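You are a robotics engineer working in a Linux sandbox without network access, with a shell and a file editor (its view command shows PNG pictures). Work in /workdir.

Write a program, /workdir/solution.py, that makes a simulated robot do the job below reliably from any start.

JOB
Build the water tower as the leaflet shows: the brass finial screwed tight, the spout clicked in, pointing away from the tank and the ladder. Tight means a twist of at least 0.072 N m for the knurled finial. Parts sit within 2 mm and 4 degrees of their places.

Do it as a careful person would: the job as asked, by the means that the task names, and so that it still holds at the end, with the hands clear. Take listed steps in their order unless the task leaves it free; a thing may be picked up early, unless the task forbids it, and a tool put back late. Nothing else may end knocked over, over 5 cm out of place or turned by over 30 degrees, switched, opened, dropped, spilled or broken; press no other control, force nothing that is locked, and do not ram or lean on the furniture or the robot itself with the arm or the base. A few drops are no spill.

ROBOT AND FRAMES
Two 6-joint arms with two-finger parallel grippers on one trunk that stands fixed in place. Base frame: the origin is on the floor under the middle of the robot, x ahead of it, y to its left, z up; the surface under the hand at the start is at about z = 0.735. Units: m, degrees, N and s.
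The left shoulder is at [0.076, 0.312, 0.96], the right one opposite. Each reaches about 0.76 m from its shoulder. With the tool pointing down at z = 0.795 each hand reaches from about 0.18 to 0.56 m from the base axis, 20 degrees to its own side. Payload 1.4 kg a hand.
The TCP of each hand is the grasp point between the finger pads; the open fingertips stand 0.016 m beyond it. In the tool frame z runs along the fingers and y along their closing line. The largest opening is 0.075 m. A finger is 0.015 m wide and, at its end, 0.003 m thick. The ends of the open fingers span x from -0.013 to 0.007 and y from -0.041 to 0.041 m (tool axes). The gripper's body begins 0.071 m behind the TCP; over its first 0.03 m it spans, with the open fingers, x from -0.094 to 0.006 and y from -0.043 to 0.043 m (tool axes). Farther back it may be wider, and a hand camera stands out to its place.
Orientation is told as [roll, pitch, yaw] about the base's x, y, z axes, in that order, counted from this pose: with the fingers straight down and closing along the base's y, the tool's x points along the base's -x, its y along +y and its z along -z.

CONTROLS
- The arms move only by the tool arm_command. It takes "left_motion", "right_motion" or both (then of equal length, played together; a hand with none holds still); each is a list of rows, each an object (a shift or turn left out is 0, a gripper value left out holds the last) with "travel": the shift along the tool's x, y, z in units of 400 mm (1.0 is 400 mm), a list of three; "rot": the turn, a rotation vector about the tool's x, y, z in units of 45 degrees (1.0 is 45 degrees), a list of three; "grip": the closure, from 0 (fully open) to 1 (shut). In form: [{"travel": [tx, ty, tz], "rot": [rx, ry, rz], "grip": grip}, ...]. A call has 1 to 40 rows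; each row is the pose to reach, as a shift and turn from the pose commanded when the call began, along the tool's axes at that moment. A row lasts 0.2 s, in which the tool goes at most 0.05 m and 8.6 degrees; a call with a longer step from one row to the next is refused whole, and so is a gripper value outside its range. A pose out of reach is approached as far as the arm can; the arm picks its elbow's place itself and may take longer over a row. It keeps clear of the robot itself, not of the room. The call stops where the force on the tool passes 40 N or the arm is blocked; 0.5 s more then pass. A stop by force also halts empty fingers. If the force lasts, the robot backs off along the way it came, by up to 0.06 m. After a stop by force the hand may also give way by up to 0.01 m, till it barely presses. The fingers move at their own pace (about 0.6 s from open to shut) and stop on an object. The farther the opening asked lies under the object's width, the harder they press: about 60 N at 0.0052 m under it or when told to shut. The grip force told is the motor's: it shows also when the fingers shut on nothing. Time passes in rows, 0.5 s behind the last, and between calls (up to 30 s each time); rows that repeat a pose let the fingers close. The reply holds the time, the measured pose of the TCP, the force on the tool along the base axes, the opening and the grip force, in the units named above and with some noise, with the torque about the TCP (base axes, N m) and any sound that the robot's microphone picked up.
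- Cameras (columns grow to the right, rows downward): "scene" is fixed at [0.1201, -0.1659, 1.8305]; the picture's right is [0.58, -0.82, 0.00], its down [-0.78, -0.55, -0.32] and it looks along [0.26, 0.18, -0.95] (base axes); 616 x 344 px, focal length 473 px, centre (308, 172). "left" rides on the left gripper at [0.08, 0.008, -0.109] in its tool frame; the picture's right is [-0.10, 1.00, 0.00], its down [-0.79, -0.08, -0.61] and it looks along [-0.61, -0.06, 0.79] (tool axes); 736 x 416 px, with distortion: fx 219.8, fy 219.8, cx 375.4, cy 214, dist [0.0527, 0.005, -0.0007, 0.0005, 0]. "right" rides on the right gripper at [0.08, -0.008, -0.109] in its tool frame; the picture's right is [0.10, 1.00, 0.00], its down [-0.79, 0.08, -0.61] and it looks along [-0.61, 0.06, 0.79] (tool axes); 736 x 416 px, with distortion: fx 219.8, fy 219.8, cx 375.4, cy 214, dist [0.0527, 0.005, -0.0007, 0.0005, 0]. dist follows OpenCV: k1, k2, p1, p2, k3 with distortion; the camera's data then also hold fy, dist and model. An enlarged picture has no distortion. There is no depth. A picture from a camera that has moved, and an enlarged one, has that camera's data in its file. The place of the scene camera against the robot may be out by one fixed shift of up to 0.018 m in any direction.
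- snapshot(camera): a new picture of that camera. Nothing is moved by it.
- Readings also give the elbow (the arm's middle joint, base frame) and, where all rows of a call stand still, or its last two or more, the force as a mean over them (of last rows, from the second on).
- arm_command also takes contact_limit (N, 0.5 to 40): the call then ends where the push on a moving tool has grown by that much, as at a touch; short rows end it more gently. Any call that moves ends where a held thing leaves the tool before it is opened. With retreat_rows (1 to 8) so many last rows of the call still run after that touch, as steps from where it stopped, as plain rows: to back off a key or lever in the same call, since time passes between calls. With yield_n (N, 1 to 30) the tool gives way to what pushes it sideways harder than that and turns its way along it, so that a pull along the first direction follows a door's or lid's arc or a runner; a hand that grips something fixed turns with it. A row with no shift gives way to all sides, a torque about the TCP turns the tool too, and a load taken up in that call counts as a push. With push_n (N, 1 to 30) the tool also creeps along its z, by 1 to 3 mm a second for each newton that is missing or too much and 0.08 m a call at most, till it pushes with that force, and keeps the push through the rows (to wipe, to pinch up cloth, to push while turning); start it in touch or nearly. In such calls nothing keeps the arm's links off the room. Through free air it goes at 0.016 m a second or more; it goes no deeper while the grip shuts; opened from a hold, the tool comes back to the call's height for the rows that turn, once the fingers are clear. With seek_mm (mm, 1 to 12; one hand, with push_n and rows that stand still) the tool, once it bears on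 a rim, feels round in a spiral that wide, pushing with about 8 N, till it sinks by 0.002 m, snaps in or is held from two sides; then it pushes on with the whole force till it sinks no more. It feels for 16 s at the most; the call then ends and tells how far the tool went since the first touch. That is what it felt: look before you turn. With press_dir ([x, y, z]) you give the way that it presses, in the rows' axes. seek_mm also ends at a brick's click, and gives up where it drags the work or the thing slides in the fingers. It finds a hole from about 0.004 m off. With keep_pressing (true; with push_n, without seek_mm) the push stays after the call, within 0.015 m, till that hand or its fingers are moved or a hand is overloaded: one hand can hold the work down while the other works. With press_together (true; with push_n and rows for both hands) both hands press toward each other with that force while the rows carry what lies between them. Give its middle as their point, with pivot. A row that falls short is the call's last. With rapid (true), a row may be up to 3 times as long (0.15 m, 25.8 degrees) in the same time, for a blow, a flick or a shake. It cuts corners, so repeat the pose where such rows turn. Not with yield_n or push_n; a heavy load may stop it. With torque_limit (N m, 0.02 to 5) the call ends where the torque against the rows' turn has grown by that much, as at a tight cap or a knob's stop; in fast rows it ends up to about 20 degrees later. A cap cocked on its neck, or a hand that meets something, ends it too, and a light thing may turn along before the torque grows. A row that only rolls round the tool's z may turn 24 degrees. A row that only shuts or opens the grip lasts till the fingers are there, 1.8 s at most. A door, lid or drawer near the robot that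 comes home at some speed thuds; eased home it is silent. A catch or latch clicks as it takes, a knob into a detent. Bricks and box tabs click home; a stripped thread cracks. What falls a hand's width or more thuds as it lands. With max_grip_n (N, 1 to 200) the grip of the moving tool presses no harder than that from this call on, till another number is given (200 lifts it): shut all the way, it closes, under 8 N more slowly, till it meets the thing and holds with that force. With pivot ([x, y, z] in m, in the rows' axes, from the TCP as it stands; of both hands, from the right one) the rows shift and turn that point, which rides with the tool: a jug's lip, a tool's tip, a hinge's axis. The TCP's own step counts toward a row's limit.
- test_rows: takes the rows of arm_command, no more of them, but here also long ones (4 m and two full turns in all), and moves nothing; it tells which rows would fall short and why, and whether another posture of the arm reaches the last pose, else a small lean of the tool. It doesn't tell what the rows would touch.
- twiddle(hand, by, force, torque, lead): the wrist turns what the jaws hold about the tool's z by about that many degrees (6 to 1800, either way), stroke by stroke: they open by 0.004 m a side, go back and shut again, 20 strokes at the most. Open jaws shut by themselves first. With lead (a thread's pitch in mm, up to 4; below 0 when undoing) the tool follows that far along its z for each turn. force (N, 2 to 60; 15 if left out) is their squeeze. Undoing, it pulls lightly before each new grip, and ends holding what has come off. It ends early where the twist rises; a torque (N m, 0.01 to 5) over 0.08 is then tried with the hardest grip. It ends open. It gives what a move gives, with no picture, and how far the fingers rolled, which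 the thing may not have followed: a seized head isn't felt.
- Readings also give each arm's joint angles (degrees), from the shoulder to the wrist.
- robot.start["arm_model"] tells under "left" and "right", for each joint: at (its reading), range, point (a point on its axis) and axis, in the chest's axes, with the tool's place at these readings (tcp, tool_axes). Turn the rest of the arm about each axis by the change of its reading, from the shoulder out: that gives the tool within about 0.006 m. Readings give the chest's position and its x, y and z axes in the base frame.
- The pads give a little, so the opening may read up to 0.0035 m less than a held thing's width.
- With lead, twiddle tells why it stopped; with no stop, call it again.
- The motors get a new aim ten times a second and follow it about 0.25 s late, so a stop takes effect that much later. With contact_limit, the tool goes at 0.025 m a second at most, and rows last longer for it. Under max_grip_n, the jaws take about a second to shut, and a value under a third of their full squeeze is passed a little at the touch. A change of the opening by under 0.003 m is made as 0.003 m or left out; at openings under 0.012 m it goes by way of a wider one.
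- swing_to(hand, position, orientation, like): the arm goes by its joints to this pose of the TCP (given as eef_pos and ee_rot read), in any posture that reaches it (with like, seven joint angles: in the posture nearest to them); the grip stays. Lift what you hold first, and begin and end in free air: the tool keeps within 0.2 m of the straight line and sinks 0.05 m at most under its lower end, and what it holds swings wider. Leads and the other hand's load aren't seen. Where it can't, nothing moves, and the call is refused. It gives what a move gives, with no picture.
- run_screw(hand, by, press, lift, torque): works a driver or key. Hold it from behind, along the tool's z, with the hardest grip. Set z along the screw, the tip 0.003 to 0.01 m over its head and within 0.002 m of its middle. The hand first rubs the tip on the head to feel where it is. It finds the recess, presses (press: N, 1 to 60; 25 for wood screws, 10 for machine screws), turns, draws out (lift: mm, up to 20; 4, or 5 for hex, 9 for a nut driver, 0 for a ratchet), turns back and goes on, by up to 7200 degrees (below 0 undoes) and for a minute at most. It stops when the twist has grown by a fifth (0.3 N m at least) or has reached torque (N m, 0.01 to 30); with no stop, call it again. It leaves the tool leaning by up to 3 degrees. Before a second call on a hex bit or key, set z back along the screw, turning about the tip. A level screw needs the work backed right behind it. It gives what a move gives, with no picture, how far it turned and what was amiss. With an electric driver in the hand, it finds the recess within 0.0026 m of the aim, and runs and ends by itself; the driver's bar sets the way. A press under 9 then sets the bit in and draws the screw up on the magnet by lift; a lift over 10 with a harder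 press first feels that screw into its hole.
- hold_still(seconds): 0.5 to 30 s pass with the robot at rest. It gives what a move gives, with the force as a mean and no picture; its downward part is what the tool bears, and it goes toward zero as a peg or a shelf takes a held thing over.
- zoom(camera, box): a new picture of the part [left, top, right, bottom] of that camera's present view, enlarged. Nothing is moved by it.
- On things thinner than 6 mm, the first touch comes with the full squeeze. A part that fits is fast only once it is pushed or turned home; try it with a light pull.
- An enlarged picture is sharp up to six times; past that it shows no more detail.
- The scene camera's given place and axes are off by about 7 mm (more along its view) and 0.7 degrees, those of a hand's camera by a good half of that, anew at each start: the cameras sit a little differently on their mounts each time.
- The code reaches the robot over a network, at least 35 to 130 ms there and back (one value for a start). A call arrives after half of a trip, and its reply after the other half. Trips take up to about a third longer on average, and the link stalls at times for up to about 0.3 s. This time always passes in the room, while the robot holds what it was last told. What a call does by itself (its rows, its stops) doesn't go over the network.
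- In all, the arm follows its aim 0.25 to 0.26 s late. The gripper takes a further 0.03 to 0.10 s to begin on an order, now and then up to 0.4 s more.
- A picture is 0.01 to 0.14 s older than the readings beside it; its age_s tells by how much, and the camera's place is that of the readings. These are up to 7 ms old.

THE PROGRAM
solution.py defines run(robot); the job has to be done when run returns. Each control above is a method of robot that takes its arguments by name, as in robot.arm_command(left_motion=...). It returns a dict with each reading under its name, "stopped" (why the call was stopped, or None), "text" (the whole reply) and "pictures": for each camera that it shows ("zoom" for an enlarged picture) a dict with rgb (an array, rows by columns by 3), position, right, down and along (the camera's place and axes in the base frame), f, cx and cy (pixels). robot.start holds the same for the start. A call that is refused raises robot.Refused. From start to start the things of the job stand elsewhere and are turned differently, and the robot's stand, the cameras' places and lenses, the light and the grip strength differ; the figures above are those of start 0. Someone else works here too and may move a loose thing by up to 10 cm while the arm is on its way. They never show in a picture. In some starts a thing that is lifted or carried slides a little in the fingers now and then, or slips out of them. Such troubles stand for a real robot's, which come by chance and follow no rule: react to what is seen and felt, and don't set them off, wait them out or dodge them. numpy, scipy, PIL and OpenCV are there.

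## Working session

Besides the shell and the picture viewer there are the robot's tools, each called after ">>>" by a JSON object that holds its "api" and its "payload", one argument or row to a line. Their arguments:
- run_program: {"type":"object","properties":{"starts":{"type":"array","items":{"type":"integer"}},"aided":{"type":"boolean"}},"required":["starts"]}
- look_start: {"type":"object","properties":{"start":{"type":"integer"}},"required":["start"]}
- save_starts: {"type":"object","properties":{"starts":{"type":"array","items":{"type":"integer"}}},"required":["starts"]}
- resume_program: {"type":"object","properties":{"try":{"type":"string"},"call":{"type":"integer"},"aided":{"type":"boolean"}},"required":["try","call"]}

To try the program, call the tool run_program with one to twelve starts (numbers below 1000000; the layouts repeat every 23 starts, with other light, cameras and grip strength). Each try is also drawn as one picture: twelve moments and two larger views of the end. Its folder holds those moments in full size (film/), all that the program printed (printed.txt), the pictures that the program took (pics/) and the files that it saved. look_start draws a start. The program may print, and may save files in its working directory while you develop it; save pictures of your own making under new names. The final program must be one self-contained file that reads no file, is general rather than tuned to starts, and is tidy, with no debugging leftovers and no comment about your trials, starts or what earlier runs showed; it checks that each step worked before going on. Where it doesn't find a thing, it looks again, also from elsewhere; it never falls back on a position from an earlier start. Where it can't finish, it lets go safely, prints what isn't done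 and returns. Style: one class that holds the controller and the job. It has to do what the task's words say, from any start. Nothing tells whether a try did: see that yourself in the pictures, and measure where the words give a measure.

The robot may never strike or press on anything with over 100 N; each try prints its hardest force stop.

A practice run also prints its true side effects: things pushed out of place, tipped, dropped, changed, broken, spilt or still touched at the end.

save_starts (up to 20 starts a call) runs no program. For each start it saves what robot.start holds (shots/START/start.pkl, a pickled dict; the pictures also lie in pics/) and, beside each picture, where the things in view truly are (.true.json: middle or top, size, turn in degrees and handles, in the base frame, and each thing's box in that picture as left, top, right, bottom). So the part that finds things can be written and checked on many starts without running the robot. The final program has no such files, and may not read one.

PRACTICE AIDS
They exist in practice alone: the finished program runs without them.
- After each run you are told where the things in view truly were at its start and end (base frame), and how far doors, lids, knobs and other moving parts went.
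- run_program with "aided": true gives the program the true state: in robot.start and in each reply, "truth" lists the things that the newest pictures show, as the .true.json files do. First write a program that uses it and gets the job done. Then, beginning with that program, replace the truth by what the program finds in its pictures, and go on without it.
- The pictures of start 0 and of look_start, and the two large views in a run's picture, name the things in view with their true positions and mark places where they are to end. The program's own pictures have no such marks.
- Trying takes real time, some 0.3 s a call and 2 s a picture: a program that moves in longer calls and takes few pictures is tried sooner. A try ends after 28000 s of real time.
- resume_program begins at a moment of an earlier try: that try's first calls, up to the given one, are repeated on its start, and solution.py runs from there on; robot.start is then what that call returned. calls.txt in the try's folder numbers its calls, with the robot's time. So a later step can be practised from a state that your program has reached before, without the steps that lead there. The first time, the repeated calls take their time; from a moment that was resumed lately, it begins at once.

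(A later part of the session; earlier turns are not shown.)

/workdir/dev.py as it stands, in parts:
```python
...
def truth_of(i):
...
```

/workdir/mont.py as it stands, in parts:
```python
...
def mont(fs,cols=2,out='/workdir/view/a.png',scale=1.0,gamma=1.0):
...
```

```bash
cd /workdir; cat src/c_vision.py src/d_arm.py
```

```text
# ---------------------------------------------------------------- pictures

def lens(picture):
    """A picture with its optics; 'eye' is the camera's pose as the robot reads it."""
    dist = picture.get("dist")
    axes = square_up(np.c_[picture["right"], picture["down"], picture["along"]])
    return SimpleNamespace(image=cv2.GaussianBlur(picture["rgb"].astype(np.float32), (0, 0), 0.6),
                           size=np.array(picture["rgb"].shape[1::-1]), eye=pose(axes, picture["position"]),
                           f=np.array([picture["f"], picture.get("fy", picture["f"])]),
                           centre=np.array([picture["cx"], picture["cy"]]) - 0.5,
                           dist=np.zeros(5) if dist is None else np.array(dist, float))


def project(view, points):
    """Pixels of points given in the camera's frame."""
    flat = points[..., :2] / np.maximum(points[..., 2:], 1e-4)
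    if view.dist.any():
        k1, k2, p1, p2, k3 = view.dist
        x, y = flat[..., 0], flat[..., 1]
        r2 = x * x + y * y
        gain = 1 + r2 * (k1 + r2 * (k2 + r2 * k3))
        flat = np.stack([x * gain + 2 * p1 * x * y + p2 * (r2 + 2 * x * x),
                         y * gain + p1 * (r2 + 2 * y * y) + 2 * p2 * x * y], -1)
    return flat * view.f + view.centre


def sight(view, pixels):
    """Directions of pixels in the camera's frame."""
    pixels = np.atleast_2d(pixels).astype(float)
    rays = np.c_[(pixels - view.centre) / view.f, np.ones(len(pixels))]
    for _ in range(25 if view.dist.any() else 0):
        rays[:, :2] += 0.6 * (pixels - project(view, rays)) / view.f
    return rays


def in_picture(view, pixels, border=0):
    return ((pixels >= border) & (pixels <= view.size - 1 - border)).all(-1)


def sample(image, pixels):
    grid = pixels.astype(np.float32)
    return cv2.remap(image, grid[..., 0], grid[..., 1], cv2.INTER_LINEAR, borderMode=cv2.BORDER_REPLICATE)


def outline(view, eye, things, blockers, limit=500, spacing=3.0):
    """Visible edge points of the things, each a (shape, pose), seen by a camera at 'eye'."""
    back = inv(eye)
    found = []
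    for body, frame in things:
        toward = carry(inv(frame), eye[:3, 3]) - body.points
        toward = unit(toward)
        one, other = (toward * body.one).sum(1), (toward * body.other).sum(1)
        rim = (one > 0) != (other > 0)
        keep = np.flatnonzero(rim | (body.crease & (np.minimum(one, other) > 0.05)))
        points = carry(frame, body.points[keep])
        local = carry(back, points)
        pixels = project(view, local)
        ahead = project(view, local + 1e-5 * body.tangents[keep] @ (back @ frame)[:3, :3].T) - pixels
        behind = np.where((one > other)[keep, None], body.other[keep], body.one[keep]) @ (back @ frame)[:3, :3].T
        normals = unit(ahead[:, ::-1] * (1, -1))
        normals *= np.where(((project(view, local + 1e-5 * behind) - pixels) * normals).sum(1) < 0, -1, 1)[:, None]
        length = np.linalg.norm(ahead, axis=1) * body.lengths[keep] / 1e-5
        seen = (local[:, 2] > 0.02) & in_picture(view, pixels, 3)
        found.append([a[seen] for a in (points, pixels, normals, length, rim[keep], body.paints[keep])])
    columns = [np.concatenate(c) for c in zip(*found)]
    for step, hide in ((max(spacing, columns[3].sum() / limit / 2.5), True), (None, False)):
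        step = step or max(spacing, columns[3].sum() / limit)
        count = np.floor(np.cumsum(np.minimum(columns[3], step)) / step + 1e-6)
        columns[3] = np.maximum(columns[3], step)
        columns = [c[np.diff(count, prepend=0) > 0] for c in columns]
        if hide:
            seen = ~hidden(columns[0], eye[:3, 3], [(b, f, 0.0) for b, f in things] + list(blockers))
            columns = [c[seen] for c in columns]
    return SimpleNamespace(points=columns[0], pixels=columns[1], normals=columns[2], rim=columns[4], paints=columns[5])


def edge_rates(view, eye, edges, centre):
    """How far each edge point moves along its normal, in pixels, per step of the things about 'centre'."""
    local = carry(inv(eye), edges.points)
    grad = np.stack([((project(view, local + 1e-6 * axis) - edges.pixels) * edges.normals).sum(1) / 1e-6
                     for axis in eye[:3, :3]], 1)
    return np.c_[grad, np.cross(edges.points - centre, grad)]


def edge_candidates(view, edges, reach):
    """Offsets and strengths of the picture's edges along each point's normal."""
    offsets = np.arange(-reach - 4, reach + 5, dtype=float)
    line = edges.pixels[:, None] + offsets[None, :, None] * edges.normals[:, None]
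    side = 1.5 * (edges.normals[:, ::-1] * (1, -1))[:, None]
    left, middle, right = (sample(view.image, line + k * side) for k in (-1, 0, 1))
    colours = (left + middle + right) / 3
    across = np.linalg.norm(colours[:, 2:] - colours[:, :-2], axis=2) / 2
    along = np.linalg.norm(left - right, axis=2)[:, 1:-1] / 3
    level = 0.012 * colours[:, 1:-1].sum(2) + 2.0
    before, here, after = across[:, 2:-4], across[:, 3:-3], across[:, 4:-2]
    strength = here ** 2 / (here ** 2 + level[:, 3:-3] ** 2 + 9 * along[:, 3:-3] ** 2)
    strength *= (here > before) & (here >= after) & in_picture(view, line[:, 4:-4], 1)
    strength *= plausible(view, edges, colours[:, 1:-7], colours[:, 7:-1])
    where = offsets[4:-4] + np.clip((after - before) / np.maximum(2 * (2 * here - before - after), 1e-6), -0.5, 0.5)
    best = np.argsort(-strength, axis=1)[:, :min(12, strength.shape[1])]
    return np.take_along_axis(where, best, 1), np.take_along_axis(strength, best, 1)


def plausible(view, edges, inside, outside):
    return 1.0


def settle(rates, where, strength, prior, start, widths):
    """Refines a step so that the points fall on picture edges; prior is (information, mean)."""
    step = start
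    for width in widths:
        miss = where - (rates @ step)[:, None]
        likely = strength * np.exp(-0.5 * (miss / width) ** 2)
        share = likely / (likely.sum(1, keepdims=True) + 0.15)
        weight = share.sum(1) / max(width, 0.7) ** 2
        aim = (share * where).sum(1) / np.maximum(share.sum(1), 1e-9)
        info = rates.T @ (rates * weight[:, None])
        step = np.linalg.solve(info + prior[0], rates.T @ (weight * aim) + prior[0] @ prior[1])
    hit = (strength * np.exp(-0.5 * ((where - (rates @ step)[:, None]) / widths[-1]) ** 2)).max(1)
    off = step - prior[1]
    return step, info, hit, np.log(hit + 0.15).sum() - 0.5 * off @ prior[0] @ off


def search(rates, where, strength, prior, reach, rng):
    """The best step found from many random starts under the prior."""
    grid = np.arange(-reach, reach + 1)
    width = max(1.5, reach / 12)
    table = np.log(0.15 + (strength[..., None] * np.exp(-0.5 * ((where[..., None] - grid) / width) ** 2)).max(1))
    rows = np.arange(len(rates))
    root = np.linalg.cholesky(np.linalg.inv(prior[0]))

    def scores(steps):
        index = np.clip(np.rint(steps @ rates.T).astype(int) + reach, 0, 2 * reach)
        off = steps - prior[1]
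        return table[rows, index].sum(1) - 0.5 * ((off @ prior[0]) * off).sum(1)

    steps = prior[1] + rng.standard_normal((1500, 6)) * rng.uniform(0.2, 1.3, (1500, 1)) @ root.T
    for scale in (0.3, 0.12):
        steps = steps[np.argsort(-scores(steps))[:24]]
        steps = np.vstack([steps, np.repeat(steps, 40, 0) + scale * rng.standard_normal((960, 6)) @ root.T])
    steps = np.vstack([steps[np.argsort(-scores(steps))[:48:4]], prior[1]])
    widths = np.geomspace(1.5 * width, 1.0, 7)
    return max((settle(rates, where, strength, prior, s, widths) for s in steps), key=lambda r: r[3])[0]


def fit(views, things, centre, cov, blockers=(), limit=450, widest=60):
    """Finds the common step of the things about 'centre' that lays their edges on those in the pictures.

    views: (picture, camera pose) pairs; cov: covariance of the step beforehand. Gives the motion (a pose), the
    information that the pictures add, the share of edge points matched and their number.
    """
    rng = np.random.default_rng(0)
    home = pose(None, centre)
    frame, known = home, np.linalg.inv(cov)
    out = SimpleNamespace(motion=np.eye(4), info=np.zeros((6, 6)), share=0.0, count=0, cov=cov, step=np.zeros(6))
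    reach = None
    for stage in range(4):
        motion = frame @ inv(home)
        placed = [(body, motion @ at) for body, at in things]
        seen = [(view, eye, outline(view, eye, placed, blockers, limit)) for view, eye in views]
        seen = [s for s in seen if len(s[2].points) >= 4]
        if not seen:
            return out
        rates = np.vstack([edge_rates(view, eye, edges, frame[:3, 3]) for view, eye, edges in seen])
        if stage == 0:
            reach = int(np.clip(2.5 * np.sqrt(((rates @ cov) * rates).sum(1).max()), 6, widest))
        else:
            reach = max(6, reach // 3)
        where, strength = map(np.vstack, zip(*(edge_candidates(view, edges, reach) for view, _, edges in seen)))
        prior = known, gap(frame, home)
        step = np.zeros(6)
        if stage == 0:
            step = search(rates, where, strength, prior, reach, rng)
        else:
            step, info, hit, _ = settle(rates, where, strength, prior, step,
                                        (3, 2.2, 1.6, 1.2, 1, 1) if stage == 1 else (1.3, 1, 0.8, 0.8, 0.8))
        frame = nudge(frame, step)
    info *= min(1.0, 60 / max(hit.sum(), 1))
    return SimpleNamespace(motion=frame @ inv(home), info=info, share=float((hit > 0.25).mean()), count=len(hit),
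                           cov=np.linalg.inv(info + known), step=gap(home, frame), score=float(hit.mean()))
# ---------------------------------------------------------------- the arm's chain
# Joint vectors and poses come in batches here: q is (n, 6), poses are (n, 4, 4).

JOINTS = [0, 1, 3, 4, 5, 6]
# How far the links may lie from their readings: mount (6), joint zeros (6), flange (6), sag under gravity (4).
FLAW_MEAN = np.r_[np.zeros(18), 0.5, 0.6, 5.0, 3.7] * DEG
FLAW_SIGMA = np.r_[np.full(3, 25 * MM), 1.2 * DEG, 1.2 * DEG, 2 * DEG, np.array([0.5, 0.7, 0.7, 3, 3, 3]) * DEG,
                   np.full(3, 0.7 * MM), np.full(3, 0.25 * DEG), np.array([0.25, 0.35, 1.5, 2]) * DEG]


def turns_about(axis, angles):
    cross = skew(axis)
    return np.eye(3) + np.sin(angles)[:, None, None] * cross + (1 - np.cos(angles))[:, None, None] * cross @ cross


def signed_angle(a, b, axis):
    return np.arctan2(np.cross(a, b) @ axis, (a * b).sum(-1) - (a @ axis) * (b @ axis))


def chain(model, chest):
    """The joint axes of one arm in the robot's frame."""
    points = np.array(model["point"])[JOINTS] + chest
    axes = unit(np.array(model["axis"])[JOINTS])
    home = pose(square_up(np.array(model["tool_axes"]).T), np.add(model["tcp"], chest))
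    along = np.linalg.lstsq(np.c_[axes[4], -axes[5]], points[5] - points[4], rcond=None)[0]
    return SimpleNamespace(points=points, axes=axes, home=home, wrist=points[4] + along[0] * axes[4],
                           at=np.array(model["at"])[JOINTS] * DEG, limits=np.array(model["range"])[JOINTS] * DEG)


def forward(links, q):
    """Tool poses, and the points and axes of the joints."""
    q = np.atleast_2d(q)
    turn, place = np.tile(np.eye(3), (len(q), 1, 1)), np.zeros((len(q), 3))
    points, axes = [], []
    for point, axis, angles in zip(links.points, links.axes, (q - links.at).T):
        points.append(turn @ point + place)
        axes.append(turn @ axis)
        turn = turn @ turns_about(axis, angles)
        place = points[-1] - turn @ point
    tools = np.tile(np.eye(4), (len(q), 1, 1))
    tools[:, :3, :3], tools[:, :3, 3] = turn, place
    return tools @ links.home, np.stack(points, 1), np.stack(axes, 1)


def backward(links, tools):
    """Joint angles for tool poses; NaN where the arm is too short."""
    motion = tools @ inv(links.home)
    points, axes = links.points, links.axes
    out = np.cross(axes[1], EZ)
    wrist = motion[:, :3, :3] @ links.wrist + motion[:, :3, 3] - points[0]
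    yaw = signed_angle(out, wrist, axes[0])
    undo = turns_about(axes[0], -yaw)
    turn = undo @ motion[:, :3, :3]
    pitch = signed_angle(axes[5], turn @ axes[5], axes[1])
    undo_pitch = turns_about(axes[1], -pitch)
    turn = undo_pitch @ turn
    reach = np.einsum("nij,nj->ni", undo, wrist) + points[0] - (links.wrist - points[3]) @ undo_pitch - points[1]
    upper, fore = points[2] - points[1], points[3] - points[2]
    a, b, c = np.linalg.norm(upper), np.linalg.norm(fore), np.linalg.norm(reach, axis=1)
    cosine = (c * c - a * a - b * b) / (2 * a * b)
    bend = np.arccos(np.where(np.abs(cosine) <= 1, cosine, np.nan))
    shoulder = signed_angle(upper, reach, axes[1]) - np.arctan2(b * np.sin(bend), a + b * np.cos(bend))
    elbow = bend - signed_angle(upper, fore, axes[1])
    q = links.at + np.c_[yaw, shoulder, elbow, pitch - shoulder - elbow, signed_angle(axes[5], turn @ axes[5], axes[4]),
                         -signed_angle(axes[4], axes[4] @ turn, axes[5])]
    middle = links.limits.mean(1)
    return middle + wrap(q - middle, 2 * np.pi)


def sag_loads(links, q):
    """Gravity's leverage on the four joints that give way under it."""
    tools, points, axes = forward(links, q)
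    hand = points[:, 3] + 0.1 * tools[:, :3, 2]
    masses = [[(0.6, points[:, 2]), (1.0, points[:, 3]), (0.7, hand)], [(1.0, points[:, 3]), (0.7, hand)],
              [(1.0, hand)], [(1.0, hand)]]
    return np.stack([sum(m * (np.cross(p - points[:, j], -EZ) * axes[:, j]).sum(1) for m, p in load)
                     for j, load in enumerate(masses, 1)], 1)


def link_angles(links, flaws, q):
    return q + flaws[6:12] + np.pad(sag_loads(links, q) * flaws[18:], ((0, 0), (1, 1)))


def mount_pose(links, flaws, stand):
    shoulder = pose(None, links.points[0])
    return nudge(stand @ shoulder, flaws[:6]) @ inv(shoulder)


def true_tools(links, flaws, stand, q):
    """Where the tool really is on the board for these joint readings; stand is the robot's pose on the board."""
    tools = forward(links, link_angles(links, flaws, np.atleast_2d(q)))[0]
    return mount_pose(links, flaws, stand) @ tools @ nudge(np.eye(4), flaws[12:18])


def joint_readings(links, flaws, stand, tools):
    """The joint readings at which the tool really has these poses on the board."""
    real = backward(links, inv(mount_pose(links, flaws, stand)) @ tools @ inv(nudge(np.eye(4), flaws[12:18])))
    q = real - flaws[6:12]
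    return q + real - link_angles(links, flaws, q)


def gaps(frames, targets):
    turns = Rotation.from_matrix(targets[:, :3, :3] @ frames[:, :3, :3].transpose(0, 2, 1)).as_rotvec()
    return np.c_[targets[:, :3, 3] - frames[:, :3, 3], turns]


def flaw_rates(links, flaws, stand, q, mount):
    """Poses of a camera at 'mount' on the tool, and their change with each flaw."""
    eyes = true_tools(links, flaws, stand, q) @ mount
    rates = [gaps(eyes, true_tools(links, flaws + 1e-5 * e, stand, q) @ mount) / 1e-5 for e in np.eye(len(flaws))]
    return eyes, np.stack(rates, 2)


def calibrate(links, flaws, stand, mount, sightings):
    """The flaws that best explain the sightings, each (joint readings, seen camera pose, covariance)."""
    q, seen, covs = (np.array(column) for column in zip(*sightings))
    trust = np.linalg.inv(covs + spread(0.45, 0.08))
    known = np.diag(FLAW_SIGMA ** -2.0)
    for round_ in range(4):
        eyes, rates = flaw_rates(links, flaws, stand, q, mount)
        miss = gaps(eyes, seen)
        doubt = np.einsum("ni,nij,nj->n", miss, trust, miss) if round_ else np.zeros(len(q))
        pulls = rates.transpose(0, 2, 1) @ trust / (1 + doubt / 25)[:, None, None]
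        info = known + (pulls @ rates).sum(0)
        flaws = flaws + np.linalg.solve(info, np.einsum("nij,nj->i", pulls, miss) + known @ (FLAW_MEAN - flaws))
    return flaws, np.linalg.inv(info)
```

```bash
cd /workdir; cat src/e_models.py dev.py mont.py lib0.py solution.py
```

```text
# ---------------------------------------------------------------- the gripper and the kit
# The board's frame has its origin under the tower's rod, on the board's top. A part's frame is at its foot.

def finger(side):
    """One finger with its pad in the plane y = 0; only its outline as the hand camera sees it is drawn."""
    def section(z, thickness):
        rear, pad = -7.4 - 0.805 * (15.7 - z), 0.029 * (15.7 - z)
        return np.array([(6.2, pad, z), (rear, pad, z), (6.2, thickness, z), (rear, pad + 1.5, z)]) * (1, side, 1)
    tip, knee, root = section(15.7, 2.7), section(-11.2, 7.55), section(-50, 23.9)
    lines = [(tip[2], knee[2]), (knee[2], root[2]), (tip[0], tip[2]), (tip[0], tip[1]), (tip[1], (knee[1] + root[1]) / 2)]
    facing = np.array([0.6, 0, -0.8])
    pieces = [hull(np.vstack(pair), "finger", drawn=False) for pair in ((tip, knee), (knee, root))]
    pieces.append(block((-90, 7), sorted((2 * side, 25 * side)), (-76, -50), "finger", drawn=False))
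    return shape(pieces, [(a * MM, b * MM, facing, facing, True) for a, b in lines])


def holder(x, y, wx, wy):
    return block((x - wx / 2 - 4.75, x + wx / 2 + 4.75), (y - wy / 2 - 4.75, y + wy / 2 + 4.75), (0, 6), "wood",
                 [(x, y, wx + 1.7, wy + 1.7, 0)])


FINGERS = {side: finger(side) for side in (-1, 1)}
PALM = shape([block((-94, 6), 100, (-110, -68), "finger")], spacing=50)
LEG_SEATS = [(21, 23), (21, -23), (-21, 23), (-21, -23)]
LEG_HOLDERS = [(25, 155 + 45 * k) for k in range(4)]
LADDER_HOLDER, SHAFT_HOLDER, SPOUT_HOLDER = (-55, 300), (-55, 150), (-55, 215)
ROD_TOP = 155.7
BASE = shape([block(96, 150, (0, 14), "turf", [(x, y, 13.5, 13.5, 8) for x, y in LEG_SEATS]
                    + [(0, 0, 18.5, 18.5, 8), (0, -59, 16.5, 8.5, 8)])]
             + turned([(1.95, 8), (1.95, ROD_TOP - 1), (1.15, ROD_TOP)], "brass", 16))
FITTINGS = shape([block(sorted((s * 48.6, s * 56.6)), 90, (0, 5), "wood") for s in (-1, 1)]
                 + [block(48, sorted((s * 75.6, s * 83.6)), (0, 5), "wood") for s in (-1, 1)]
                 + [holder(x, y, 13, 13) for x, y in LEG_HOLDERS]
                 + [holder(*LADDER_HOLDER, 16, 8), holder(*SHAFT_HOLDER, 18, 18), holder(*SPOUT_HOLDER, 12, 12)])
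BOARD = shape([block((-165, 355), 760, (-9, 0), "board")], spacing=8)
LEAFLET = shape([hull([(x, y, z) for y in (-211, 211) for x, z in ((154, 0), (350, 0), (350, 266), (344, 266))], "paper")],
                spacing=8)


def chamfered(wx, wy, top, paint):
    corners = list(itertools.product((-1, 1), repeat=2))
    return hull([(a * (wx / 2 - 0.7), b * (wy / 2 - 0.7), 0) for a, b in corners]
                + [(a * wx / 2, b * wy / 2, z) for a, b in corners for z in (0.7, top)], paint)


SHAPES = {
    "shaft": shape([block(18, 18, (0, 62), "red", [(0, 0, 5.4, 5.4, 0)])]),
    "leg": shape([block(13, 13, (0, 12), "grey"), block(8.4, 8.4, (12, 62), "brown")]
                 + turned([(1.9, 62), (1.9, 65.7), (0.8, 68)], "brown", 12)),
    "deck": shape([block(58, 106, (0, 9), "tan", [(x, y, 5, 5, 0) for x, y in LEG_SEATS]
                         + [(0, 0, 5.4, 5.4, 0), (0, 43, 12.5, 12.5, 3)])]
                  + [block(sorted((s * 10, s * 29)), (-53, -50.5), (9, 14), "yellow") for s in (-1, 1)]),
    "tank": shape(turned([(27, 0), (27, 50)], "red"), ring(2.7, 50)),
    "roof": shape(turned([(29.5, 0), (29.5, 8), (4, 20)], "green"), ring(2.7, 20)),
    "finial": shape(turned([(7, 0), (7.45, 1), (7.45, 10), (7, 11), (2.9, 13.1), (4.5, 16), (4.5, 17.7), (1.95, 20.2),
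                            (0.45, 25.1)], "brass", 20), spacing=0.6),
    "ladder": shape([block(16, 8, (0, 12), "grey")]
                    + [block(sorted((s * 5.4, s * 7)), 3, (12, 92), "white") for s in (-1, 1)]),
    "spout": shape([chamfered(12, 12, 24, "black")] + tube((0, 0, 24), (0, 0, 47), 1.95, "black")
                   + tube((0, 4, 17.8), (0, 32, 28.8), 2.35, "white") + tube((0, 31, 30.3), (0, 34, 21.8), 2.35, "white"),
                   spacing=0.7),
}
import glob, pickle, sys, os, time, json
for _f in sorted(glob.glob('/workdir/src/*.py')): exec(compile(open(_f).read(),_f,'exec'),globals())
from mont import mont
np.set_printoptions(precision=3,suppress=True,linewidth=170)
def draw(view,eye,things,blockers=(),scale=1,col=(0,255,0),im=None,crop=None,gamma=0.75):
    if im is None:
        im=(255*(np.clip(view.image[...,::-1],0,255)/255)**gamma).astype(np.uint8)
        im=cv2.resize(im,None,fx=scale,fy=scale,interpolation=cv2.INTER_CUBIC)
    e=outline(view,eye,things,blockers,limit=1500,spacing=5/scale)
    for u in e.pixels:
        c=(u+0.5)*scale-0.5
        if scale>1: cv2.circle(im,(int(round(c[0]*16)),int(round(c[1]*16))),12,col,-1,cv2.LINE_AA,4)
        else: im[int(round(c[1])),int(round(c[0]))]=col
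    if crop is not None and len(e.pixels):
        lo=np.maximum((e.pixels.min(0)-crop)*scale,0).astype(int); hi=((e.pixels.max(0)+crop)*scale).astype(int)
        im=im[lo[1]:hi[1],lo[0]:hi[0]]
    return im
def fitcam(views,eye,things,cov,blockers=(),**kw):
    f=fit([(v,eye) for v in views],things,eye[:3,3],cov,blockers,**kw)
    return inv(f.motion)@eye,f
def ortho(view,eye,frame,xr,yr,res,grid=10,gamma=0.7):
    "rectified picture of plane z=0 of frame; mm"
    xs=np.arange(xr[0],xr[1],res);ys=np.arange(yr[0],yr[1],res)
    X,Y=np.meshgrid(xs,ys); P=np.stack([X,Y,0*X],-1)*MM
    im=sample(view.image,project(view,carry(inv(eye)@frame,P)))
    im=(255*(np.clip(im[...,::-1],0,255)/255)**gamma).astype(np.uint8).copy()
    o=im.copy()
    for g in range(int(np.ceil(xr[0]/grid))*grid,int(xr[1]),grid):
        c=int(round((g-xr[0])/res)); cv2.line(o,(c,0),(c,len(ys)),(255,255,255),1); cv2.putText(im,str(g),(c+1,10),0,0.33,(0,0,255),1)
    for g in range(int(np.ceil(yr[0]/grid))*grid,int(yr[1]),grid):
        c=int(round((g-yr[0])/res)); cv2.line(o,(0,c),(len(xs),c),(255,255,255),1); cv2.putText(im,str(g),(1,c-1),0,0.33,(0,0,255),1)
    return cv2.addWeighted(im,0.72,o,0.28,0)
from scipy.spatial import cKDTree
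def bundle(build,par,free,views,eyes,covs=None,iters=5,blockers=None,verbose=True,share=None):
    """build(par)->things. views: list of lists of pictures sharing an eye. Fits params and the eyes."""
    par=dict(par); eyes=[e.copy() for e in eyes]; eyes0=[e.copy() for e in eyes]
    for it in range(iters):
        TH=build(par); ALT=[build({**par,k:par[k]+0.05}) for k in free]
        n=len(free); N=n+6*len(eyes); H=np.eye(N)*1e-6; g=np.zeros(N); H[:n,:n]+=np.eye(n)*0.5; ss=[]
        for j,(vs,eye) in enumerate(zip(views,eyes)):
            bl=blockers(j,eye) if blockers else ()
            for v in vs:
                th,alt=(TH[v.key],[a[v.key] for a in ALT]) if isinstance(TH,dict) else (TH,ALT)
                e=outline(v,eye,th,bl,limit=900,spacing=2)
                if len(e.points)<5: continue
                w,s=edge_candidates(v,e,8)
                wd=max(0.8,3*0.6**it)
                lk=s*np.exp(-0.5*(w/wd)**2); k=lk.argmax(1); r=w[np.arange(len(k)),k]; wt=lk.max(1)
                Jm=np.zeros((len(r),N)); Jm[:,n+6*j:n+6*j+6]=-edge_rates(v,eye,e,eye[:3,3])
                P0=np.vstack([carry(f,b.points) for b,f in th]); idx=cKDTree(P0).query(e.points)[1]
                for a,t2 in enumerate(alt):
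                    P1=np.vstack([carry(f,b.points) for b,f in t2])
                    if len(P1)==len(P0): Q=P1[idx]
                    else:
                        T0=np.vstack([b.tangents@f[:3,:3].T for b,f in th])[idx]; T1=np.vstack([b.tangents@f[:3,:3].T for b,f in t2])
                        i2=cKDTree(np.c_[P1,np.abs(T1)*0.005]).query(np.c_[e.points,np.abs(T0)*0.005])[1]; Q=P1[i2]
                        d=Q-e.points; Q=Q-T0*(d*T0).sum(1)[:,None]
                    Jm[:,a]=((project(v,carry(inv(eye),Q))-e.pixels)*e.normals).sum(1)/0.05
                H+=Jm.T@(Jm*wt[:,None]); g+=Jm.T@(wt*r); ss.append((round(float((wt>0.25).mean()),2),round(float(np.sqrt((wt*r*r).sum()/wt.sum())),2)))
            c=spread(8,3) if covs is None else covs[j]
            sl=slice(n+6*j,n+6*j+6); K=np.linalg.inv(c); H[sl,sl]+=K; g[sl]+=K@gap(eye,eyes0[j])
        d=np.linalg.solve(H,g); C=np.linalg.inv(H)
        for a,k in enumerate(free): par[k]+=d[a]
        eyes=[nudge(e,d[n+6*j:n+6*j+6]) for j,e in enumerate(eyes)]
    if verbose:
        print(' '.join(f'{k}={par[k]:.2f}({np.sqrt(C[a,a]):.2f})' for a,k in enumerate(free))); print(ss)
    return par,eyes
U6=np.array([MM,MM,MM,DEG,DEG,DEG])
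NAMES={'boarded pipe shaft':'shaft','timber leg':'leg','plank deck':'deck','stave tank':'tank','conical roof':'roof','ladder':'ladder','knurled finial':'finial','filler spout':'spout'}
def truth_of(i):
    t={}
    for c in ('scene','left','right'):
        for th in json.load(open(f'/workdir/shots/{i}/pics/000_{c}.true.json'))['things']:
            if th['name'] in NAMES: t[(NAMES[th['name']],tuple(th['centre']))]=th
    lad=[c for (n,c) in t if n=='ladder'][0]
    O=np.array([lad[0]+0.055,lad[1]-0.3,0.744])
    return O,[(n,np.array(c)-O,th['yaw'],th['tilt']) for (n,c),th in t.items()]
import cv2, glob, numpy as np, sys
def mont(fs,cols=2,out='/workdir/view/a.png',scale=1.0,gamma=1.0):
    ims=[cv2.imread(f) if isinstance(f,str) else f for f in fs]
    if scale!=1: ims=[cv2.resize(i,None,fx=scale,fy=scale,interpolation=cv2.INTER_AREA if scale<1 else cv2.INTER_CUBIC) for i in ims]
    H=max(i.shape[0] for i in ims);W=max(i.shape[1] for i in ims)
    ims=[cv2.copyMakeBorder(i,0,H-i.shape[0],0,W-i.shape[1],0) for i in ims]
    for i,f in zip(ims,fs):
        if isinstance(f,str): cv2.putText(i,f.split('/')[-1][:-4],(3,14),0,0.5,(0,255,255),1)
    while len(ims)%cols: ims.append(ims[0]*0)
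    im=np.vstack([np.hstack(ims[k:k+cols]) for k in range(0,len(ims),cols)])
    if gamma!=1: im=(255*(im/255.)**gamma).astype(np.uint8)
    cv2.imwrite(out,im)
if __name__=='__main__':
    a=sys.argv[1:]; kw={}
    while a and '=' in a[0]:
        k,v=a.pop(0).split('='); kw[k]=v if k=='out' else eval(v)
    mont(a,**kw)
import numpy as np, time, pickle, cv2
from scipy.spatial.transform import Rotation as Rot
R0=np.diag([-1.,1.,-1.])
def rpy2R(e): return Rot.from_euler('xyz',e,degrees=True).as_matrix()@R0
def T_(R,p):
    T=np.eye(4);T[:3,:3]=R;T[:3,3]=p;return T
def rv(w):
    return cv2.Rodrigues(np.asarray(w,float))[0]
def lg(R): return cv2.Rodrigues(np.ascontiguousarray(R))[0].ravel()
def ori(az,tilt,roll=0):
    "tool leaning so that the fingers point toward azimuth az"
    return rv([0,0,np.radians(az)])@rv([0,-np.radians(tilt),0])@R0@rv([0,0,np.radians(roll)])
J=[0,1,3,4,5,6]
class Kin:
    def __init__(s,m,chest=(0,0,0.96)):
        s.at=np.radians(np.array(m['at'])[J]); s.lim=np.radians(np.array(m['range'])[J])
        s.pt=np.array(m['point'])[J]+chest; s.ax=np.array(m['axis'])[J]; s.ax/=np.linalg.norm(s.ax,axis=1)[:,None]
        U,_,V=np.linalg.svd(np.array(m['tool_axes']).T)
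        s.T0=T_(U@V,np.array(m['tcp'])+chest)
    def fk(s,q,full=False):
        T=np.eye(4);P=[];A=[]
        for i in range(6):
            P.append(T[:3,:3]@s.pt[i]+T[:3,3]);A.append(T[:3,:3]@s.ax[i])
            R=rv(s.ax[i]*(q[i]-s.at[i])); T=T@T_(R,s.pt[i]-R@s.pt[i])
        T=T@s.T0
        return (T,np.array(P),np.array(A)) if full else T
    def ik(s,T,q=None,it=60):
        q=(s.at if q is None else q).copy()
        for _ in range(it):
            C,P,A=s.fk(q,True)
            e=np.r_[T[:3,3]-C[:3,3],0.2*lg(T[:3,:3]@C[:3,:3].T)]
            if np.linalg.norm(e)<1e-5: break
            Jm=np.vstack([np.cross(A,C[:3,3]-P).T,0.2*A.T])
            dq=np.linalg.solve(Jm.T@Jm+1e-5*np.eye(6),Jm.T@e)
            dq*=min(1,0.4/np.abs(dq).max())
            q=np.clip(q+dq,s.lim[:,0],s.lim[:,1])
        return q,np.linalg.norm(e)
class Bot:
    def __init__(s,robot):
        s.robot=robot; s.r=robot.start; s.log=[]
        s.cmd={h:s.pose(h) for h in('left','right')}
        s.grip={h:0 for h in s.cmd}
        s.kin={h:Kin(robot.start['arm_model'][h]) for h in s.cmd}
        s.camT={h:np.linalg.inv(s.pose(h))@camT(robot.start['pictures'][h]) for h in s.cmd}
    def pose(s,h,r=None):
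        r=r or s.r
        return T_(rpy2R(r[h+'_ee_rot']),r[h+'_eef_pos'])
    def go(s,h,T,grip=None,hold=0,step=0.04,rstep=8,quiet=False,**kw):
        C=s.cmd[h]
        if grip is not None: s.grip[h]=grip
        d=C[:3,:3].T@(T[:3,3]-C[:3,3]); w=np.degrees(lg(C[:3,:3].T@T[:3,:3]))
        n=int(max(1,np.ceil(np.linalg.norm(d)/step),np.ceil(np.linalg.norm(w)/rstep)))
        rows=[dict(travel=list(d*k/n/0.4),rot=list(w*k/n/45),grip=s.grip[h]) for k in range(1,n+1)]
        rows+=rows[-1:]*hold
        r=s.r=s.robot.arm_command(**{h+'_motion':rows},**kw); s.cmd[h]=T.copy()
        if 'out of reach' in r['text'] or r['stopped']:
            print('!!',r['stopped'],[l for l in r['text'].split('\n') if 'reach' in l]); s.cmd[h]=s.pose(h)
        return r
    def shot(s,h,tag='',box=None,**extra):
        r=s.robot.snapshot(camera=h) if box is None else s.robot.zoom(camera=h,box=[float(b) for b in box])
        p=r['pictures'][h if box is None else 'zoom']
        s.log.append(dict(h=h,tag=tag,pic=p,r={k:v for k,v in s.r.items() if k!='pictures'},truth=r.get('truth'),cmd={k:v.copy() for k,v in s.cmd.items()},**extra))
        return p
    def zoom_at(s,h,P,z,tag=''):
        C=s.pose(h)@s.camT[h]; x=C[:3,:3].T@(np.array(P)-C[:3,3]); u=x[:2]/x[2]; r2=u@u
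        u=u*(1+0.0527*r2+0.005*r2*r2)*219.8+[375.4,214]
        hw=np.array([736,416])/z/2; u=np.clip(u,hw,[736,416]-hw)
        return s.shot(h,tag,np.r_[u-hw,u+hw])
    def save(s): pickle.dump(dict(log=s.log,start={k:v for k,v in s.robot.start.items()}),open('log.pkl','wb'))
def camT(p):
    U,_,V=np.linalg.svd(np.c_[p['right'],p['down'],p['along']]); return T_(U@V,p['position'])
import sys; sys.path.insert(0,'/workdir')
from lib0 import *
def run(robot):
    b=Bot(robot); rng=np.random.default_rng(1)
    B=np.array((0.415,-0.12,0.756))
    # gripper views
    b.go('right',T_(ori(90,60),(0.33,-0.06,1.0)))
    b.go('left',T_(ori(-90,40),(0.33,0.07,1.03)))
    for h in('left','right'):
        for g in (0,0.5,1):
            b.go(h,b.cmd[h],grip=g,hold=1); b.zoom_at(h,(b.pose(h)@[0,0,-0.01,1])[:3],3.5,'own'); b.zoom_at(h,(b.pose(h)@[-0.02,0,-0.04,1])[:3],1.3,'own')
        b.go(h,b.cmd[h],grip=0,hold=1)
    for az,tl in((0,0),(90,0),(-80,0),(0,45)):
        b.go('right',T_(ori(az,tl),(0.3,-0.13,0.93)),hold=1)
        b.zoom_at('left',(0.3,-0.13,1.03),1.3,'other'); b.zoom_at('left',(0.3,-0.13,0.97),2.6,'other')
    b.go('left',T_(ori(0,10),(0.28,0.3,0.97)))
    for h,other in(('right','left'),('left','right')):
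        n=0
        while n<36:
            az=rng.uniform(-75,85) if h=='right' else rng.uniform(-110,20)
            p=np.array([rng.uniform(0.3,0.52),rng.uniform(-0.3,0.0) if h=='right' else rng.uniform(-0.13,0.2),rng.uniform(0.92,0.99)])
            R=ori(az,rng.uniform(0,55),rng.uniform(-15,15)); T=T_(R,p)
            C=T@b.camT[h]; x=C[:3,:3].T@(B-C[:3,3])
            if x[2]<0.1 or abs(x[0]/x[2])>0.8 or not -0.65<x[1]/x[2]<-0.15: continue
            q,e=b.kin[h].ik(T)
            if e>1e-4 or (np.minimum(q-b.kin[h].lim[:,0],b.kin[h].lim[:,1]-q)<0.1).any(): continue
            q0=np.radians(np.array(b.r[h+'_joint angles'])[J])
            if np.abs(q-q0).max()>1.3: continue
            b.go(h,T,hold=1); b.shot(h,'cal'); b.zoom_at(h,B,1.8,'calz'); n+=1
        if h=='right':
            b.go(h,T_(ori(20,30),(0.42,-0.2,0.9)),hold=1)
            for ax in range(3):
                for k,d in enumerate([1,1,1,1,-1,-1,-1,-1,-0.3,-0.3,-0.3,0.3,0.3,0.3]):
                    T=b.cmd[h].copy(); T[ax,3]+=d*0.001; b.go(h,T)
                    print(ax,d,np.round((b.pose(h)[:3,3]-T[:3,3])*1000,1),b.r[h+'_ee_rot'],b.r[h+'_wrist_force'])
                    if k%2 and ax!=1: b.zoom_at(h,B,2,'small')
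            b.go(h,T_(ori(0,10),(0.28,-0.4,0.95)))
    b.save()
```

View /workdir/start0/pics/000_scene.png

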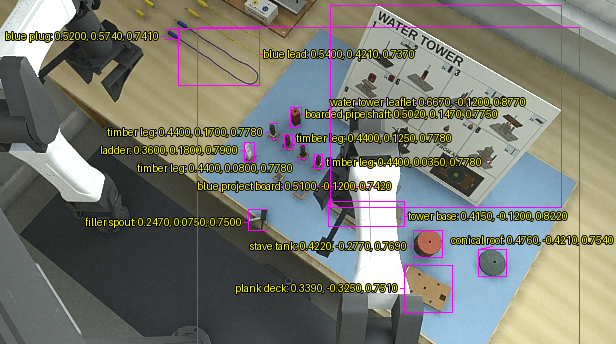

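```bash
cd /workdir; cat > t11.py <<'E'
from dev import *
for i in range(23):
    try: O,parts=truth_of(i)
    except Exception as e: print(i,'err',e); continue
    s=pickle.load(open(f'shots/{i}/start.pkl','rb'))
    print(i,'O',O[:2],'|',' '.join(f"{n}({c[0]*1000:.0f},{c[1]*1000:.0f},{c[2]*1000:.0f};{y:.0f},{t:.0f})" for n,c,y,t in sorted(parts,key=lambda p:p[0]) if n not in('leg','ladder')))
E
python3 t11.py; ls runs runs/*/ | head -60; cat shots/0/pics/000_scene.true.json | head -80
```

```text
0 O [ 0.415 -0.12 ] | deck(-76,-205,7;97,0) finial(-160,-214,7;12,90) roof(61,-301,10;127,0) shaft(87,267,31;-24,0) spout(-168,195,6;-61,90) tank(7,-157,25;-109,0)
1 O [ 0.465 -0.07 ] | deck(-144,-206,7;84,0) finial(-124,-319,7;137,90) roof(37,-153,10;-141,0) shaft(-104,358,31;162,0) spout(127,198,6;20,90) tank(-61,-325,25;-15,0)
2 O [ 0.515 -0.12 ] | deck(-98,-166,7;88,0) finial(109,-194,7;103,90) roof(92,-280,10;136,0) shaft(-135,100,31;-45,0) spout(112,103,6;-109,90) tank(-9,-306,25;150,0)
3 O [ 0.515 -0.02 ] | deck(-89,-151,7;38,0) finial(-18,-259,7;-115,90) roof(72,-275,10;-105,0) shaft(-162,271,31;65,0) spout(-145,175,6;156,90) tank(-115,-267,25;-9,0)
4 O [ 0.465 -0.12 ] | deck(-75,-190,7;-90,0) finial(-134,-242,7;-119,90) roof(63,-365,10;83,0) shaft(-7,308,31;-54,0) spout(-101,72,6;43,90) tank(-135,-339,25;-76,0)
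5 O [ 0.415 -0.02 ] | deck(133,-281,7;-43,0) finial(63,-159,7;22,90) roof(-1,-311,10;-51,0) shaft(103,155,31;-101,0) spout(80,246,6;-85,90) tank(-113,-231,25;-53,0)
6 O [ 0.465 -0.02 ] | deck(-75,-190,7;-90,0) finial(-157,-343,7;-42,90) roof(-52,-369,10;58,0) shaft(47,121,31;5,0) spout(99,112,6;113,90) tank(115,-291,25;-160,0)
7 O [ 0.415 -0.02 ] | deck(-127,-263,7;-90,0) finial(-71,-257,7;-67,90) roof(-34,-343,10;-70,0) shaft(-105,173,31;16,0) spout(-121,347,6;55,90) tank(80,-148,25;-121,0)
8 O [ 0.465 -0.02 ] | deck(-123,-163,7;51,0) finial(118,-145,7;69,90) roof(116,-271,10;116,0) shaft(-82,173,31;89,0) spout(-133,6,6;127,90) tank(-124,-330,25;3,0)
9 O [ 0.465 -0.02 ] | deck(-119,-349,7;105,0) finial(41,-353,7;129,90) roof(-53,-155,10;-122,0) shaft(-162,-126,31;-19,0) spout(113,155,6;20,90) tank(51,-277,25;0,0)
10 O [ 0.465 -0.12 ] | deck(-116,-180,7;58,0) finial(-137,-311,7;162,90) roof(91,-257,10;158,0) shaft(-15,392,22;-169,0) spout(-136,-21,6;179,90) tank(35,-165,25;-90,0)
11 O [ 0.515 -0.12 ] | deck(-120,-330,7;1,0) finial(-5,-351,7;6,90) roof(61,-244,10;77,0) shaft(-125,80,31;66,0) spout(27,349,6;74,90) tank(43,-146,25;69,0)
12 O [ 0.465 -0.12 ] | deck(-130,-345,7;116,0) finial(-151,-247,7;-79,90) roof(83,-317,10;38,0) shaft(-81,375,31;33,0) spout(-114,172,6;148,90) tank(37,-226,25;113,0)
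13 O [ 0.465 -0.02 ] | deck(-75,-306,7;-3,0) finial(19,-332,7;-150,90) roof(-149,-173,10;-119,0) shaft(81,36,31;76,0) spout(-161,-44,6;-120,90) tank(30,-224,25;28,0)
14 O [ 0.465 -0.02 ] | deck(-106,-198,7;-170,0) finial(-22,-205,7;-137,90) roof(92,-245,10;-58,0) shaft(-140,63,31;30,0) spout(-88,166,6;6,90) tank(-137,-329,25;41,0)
15 O [ 0.465 -0.02 ] | deck(-15,-366,7;-100,0) finial(-149,-308,7;101,90) roof(131,-292,10;72,0) shaft(106,-75,31;-58,0) spout(-9,137,6;95,90) tank(-114,-148,25;61,0)
16 O [ 0.415 -0.07 ] | deck(-38,-368,7;159,0) finial(-16,-148,7;97,90) roof(-119,-164,10;-122,0) shaft(-112,114,31;-148,0) spout(-87,9,6;34,90) tank(6,-208,25;41,0)
17 O [ 0.515 -0.07 ] | deck(-104,-228,7;-157,0) finial(-73,-360,7;138,90) roof(59,-360,10;116,0) shaft(-11,-101,31;148,0) spout(100,133,6;-145,90) tank(30,-267,25;-26,0)
18 O [ 0.465 -0.02 ] | deck(-143,-169,7;98,0) finial(-52,-341,7;-98,90) roof(79,-325,10;-117,0) shaft(-148,175,31;-156,0) spout(-42,353,6;-145,90) tank(-7,-173,25;-15,0)
19 O [ 0.465 -0.12 ] | deck(-79,-215,7;2,0) finial(-68,-331,7;-44,90) roof(62,-314,10;-9,0) shaft(-101,-77,31;140,0) spout(70,106,6;92,90) tank(85,-192,25;25,0)
20 O [ 0.415 -0.12 ] | deck(-112,-329,7;103,0) finial(89,-334,7;-101,90) roof(-7,-326,10;138,0) shaft(-158,125,31;-76,0) spout(-132,160,6;-2,90) tank(18,-185,25;161,0)
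21 O [ 0.465 -0.07 ] | deck(-124,-265,7;58,0) finial(69,-155,7;123,90) roof(76,-326,10;29,0) shaft(-76,-101,31;128,0) spout(-87,118,6;-60,90) tank(26,-212,25;168,0)
22 O [ 0.465 -0.07 ] | deck(-135,-301,7;-84,0) finial(-2,-333,7;47,90) roof(-103,-161,10;106,0) shaft(-21,183,31;150,0) spout(30,99,5;-90,90) tank(8,-195,25;-4,0)
runs:
003_start2
004_start2
005_start0
006_start0

runs/003_start2/:
calls.txt
film
film.png
pics
printed.txt
solution.py

runs/004_start2/:
calls.txt
film
film.png
pics
printed.txt
solution.py

runs/005_start0/:
calls.txt
film
film.png
log.pkl
pics
printed.txt
solution.py

runs/006_start0/:
calls.txt
film
film.png
log.pkl
pics
printed.txt
solution.py
{"time_s": 0.0, "things": [{"name": "boarded pipe shaft", "centre": [0.502, 0.147, 0.775], "size": [0.018, 0.018, 0.062], "yaw": -24.0, "tilt": 0, "foot_top_z": [0.744, 0.806], "box": [290, 107, 301, 127]}, {"name": "timber leg", "centre": [0.44, 0.17, 0.778], "size": [0.013, 0.013, 0.068], "yaw": -90.0, "tilt": 0, "foot_top_z": [0.744, 0.812], "box": [269, 123, 277, 138]}, {"name": "timber leg", "centre": [0.44, 0.125, 0.778], "size": [0.013, 0.013, 0.068], "yaw": -90.0, "tilt": 0, "foot_top_z": [0.744, 0.812], "box": [284, 134, 292, 148]}, {"name": "timber leg", "centre": [0.44, 0.08, 0.778], "size": [0.013, 0.013, 0.068], "yaw": -90.0, "tilt": 0, "foot_top_z": [0.744, 0.812], "box": [299, 144, 307, 158]}, {"name": "timber leg", "centre": [0.44, 0.035, 0.778], "size": [0.013, 0.013, 0.068], "yaw": -90.0, "tilt": 0, "foot_top_z": [0.744, 0.812], "box": [314, 154, 322, 168]}, {"name": "plank deck", "centre": [0.339, -0.325, 0.751], "size": [0.106, 0.058, 0.014], "yaw": 97.0, "tilt": 0, "foot_top_z": [0.744, 0.758], "box": [404, 265, 452, 312]}, {"name": "stave tank", "centre": [0.422, -0.277, 0.769], "size":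 [0.054, 0.054, 0.05], "yaw": -109.0, "tilt": 0, "foot_top_z": [0.744, 0.794], "box": [413, 230, 442, 257]}, {"name": "conical roof", "centre": [0.476, -0.421, 0.754], "size": [0.059, 0.059, 0.02], "yaw": 127.0, "tilt": 0, "foot_top_z": [0.744, 0.764], "box": [478, 249, 506, 276]}, {"name": "ladder", "centre": [0.36, 0.18, 0.79], "size": [0.008, 0.016, 0.092], "yaw": -90.0, "tilt": 0, "foot_top_z": [0.744, 0.836], "box": [244, 142, 254, 161]}, {"name": "knurled finial", "centre": [0.255, -0.334, 0.751], "size": [0.015, 0.015, 0.025], "yaw": 12.0, "tilt": 90, "foot_top_z": [0.741, 0.761]}, {"name": "filler spout", "centre": [0.247, 0.075, 0.75], "size": [0.042, 0.012, 0.047], "yaw": -61.0, "tilt": 90, "foot_top_z": [0.744, 0.756], "box": [248, 209, 267, 230]}, {"name": "tower base", "centre": [0.415, -0.12, 0.822], "size": [0.15, 0.096, 0.156], "yaw": -90.0, "tilt": 0, "foot_top_z": [0.744, 0.899], "box": [328, 201, 404, 226]}, {"name": "blue project board", "centre": [0.51, -0.12, 0.742], "size": [0.76, 0.52, 0.015], "yaw": -90.0, "tilt": 0, "foot_top_z": [0.735, 0.75], "box": [197, 27, 579, 344]}, {"name": "blue plug", "centre": [0.52, 0.574, 0.741], "size": [0.013, 0.011, 0.049], "yaw": 180.0, "tilt": 90, "foot_top_z": [0.735, 0.746], "box": [165, 29, 179, 39]}, {"name": "blue lead", "centre": [0.54, 0.421, 0.737], "corners": [[0.52, 0.551, 0.741], [0.526, 0.308, 0.737], [0.557, 0.311, 0.737], [0.56, 0.551, 0.741]], "top_z": 0.741, "box": [178, 28, 259, 85]}, {"name": "water tower leaflet", "centre": [0.667, -0.12, 0.877], "size": [0.42, 0.193, 0.265], "yaw": -90.0, "tilt": 0, "foot_top_z": [0.744, 1.009], "box": [330, 5, 561, 207]}]}
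```

```bash
cd /workdir; ls runs/003_start2/pics runs/004_start2/pics | head -60; ls runs/005_start0/pics | grep png | wc -l; cat runs/005_start0/printed.txt | head -40; ls view
```

```text
runs/003_start2/pics:
000_left.json
000_left.png
000_right.json
000_right.png
000_scene.json
000_scene.png
001_zoom.json
001_zoom.png
002_zoom.json
002_zoom.png
003_zoom.json
003_zoom.png
004_zoom.json
004_zoom.png
005_zoom.json
005_zoom.png
006_zoom.json
006_zoom.png
007_zoom.json
007_zoom.png
008_zoom.json
008_zoom.png

runs/004_start2/pics:
000_left.json
000_left.png
000_right.json
000_right.png
000_scene.json
000_scene.png
002_right.json
002_right.png
003_zoom.json
003_zoom.png
005_right.json
005_right.png
009_zoom.json
009_zoom.png
010_zoom.json
010_zoom.png
011_zoom.json
011_zoom.png
012_zoom.json
012_zoom.png
013_zoom.json
013_zoom.png
014_zoom.json
014_zoom.png
015_zoom.json
015_zoom.png
42
a.png
b.png
scenes0.png
scenes1.png
```

View /workdir/runs/005_start0/film.png

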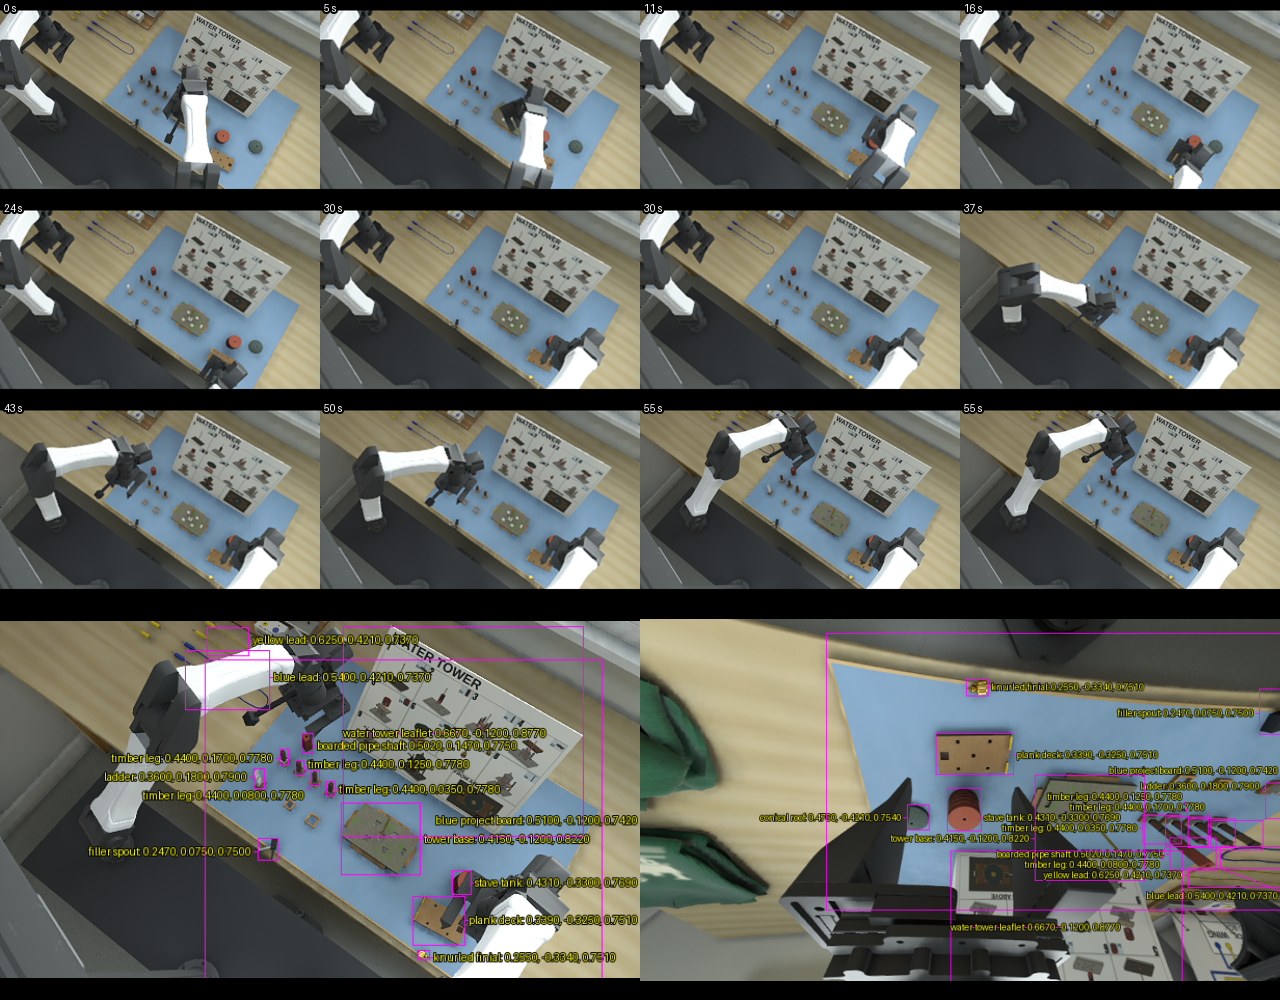

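```bash
cd /workdir; python3 - <<'E'
from mont import *
import cv2
fs=sorted(glob.glob('runs/004_start2/pics/0*_zoom.png'))
print(fs)
ims=[cv2.rotate(cv2.imread(f),cv2.ROTATE_180) for f in fs[:8]]
mont(ims,cols=2,gamma=0.8)
fs=sorted(glob.glob('runs/005_start0/pics/0*_zoom.png'))
print(len(fs))
mont(fs[:30],cols=5,scale=0.45,gamma=0.7,out='view/b.png')
E
```

```text
['runs/004_start2/pics/003_zoom.png', 'runs/004_start2/pics/009_zoom.png', 'runs/004_start2/pics/010_zoom.png', 'runs/004_start2/pics/011_zoom.png', 'runs/004_start2/pics/012_zoom.png', 'runs/004_start2/pics/013_zoom.png', 'runs/004_start2/pics/014_zoom.png', 'runs/004_start2/pics/015_zoom.png']
19
```

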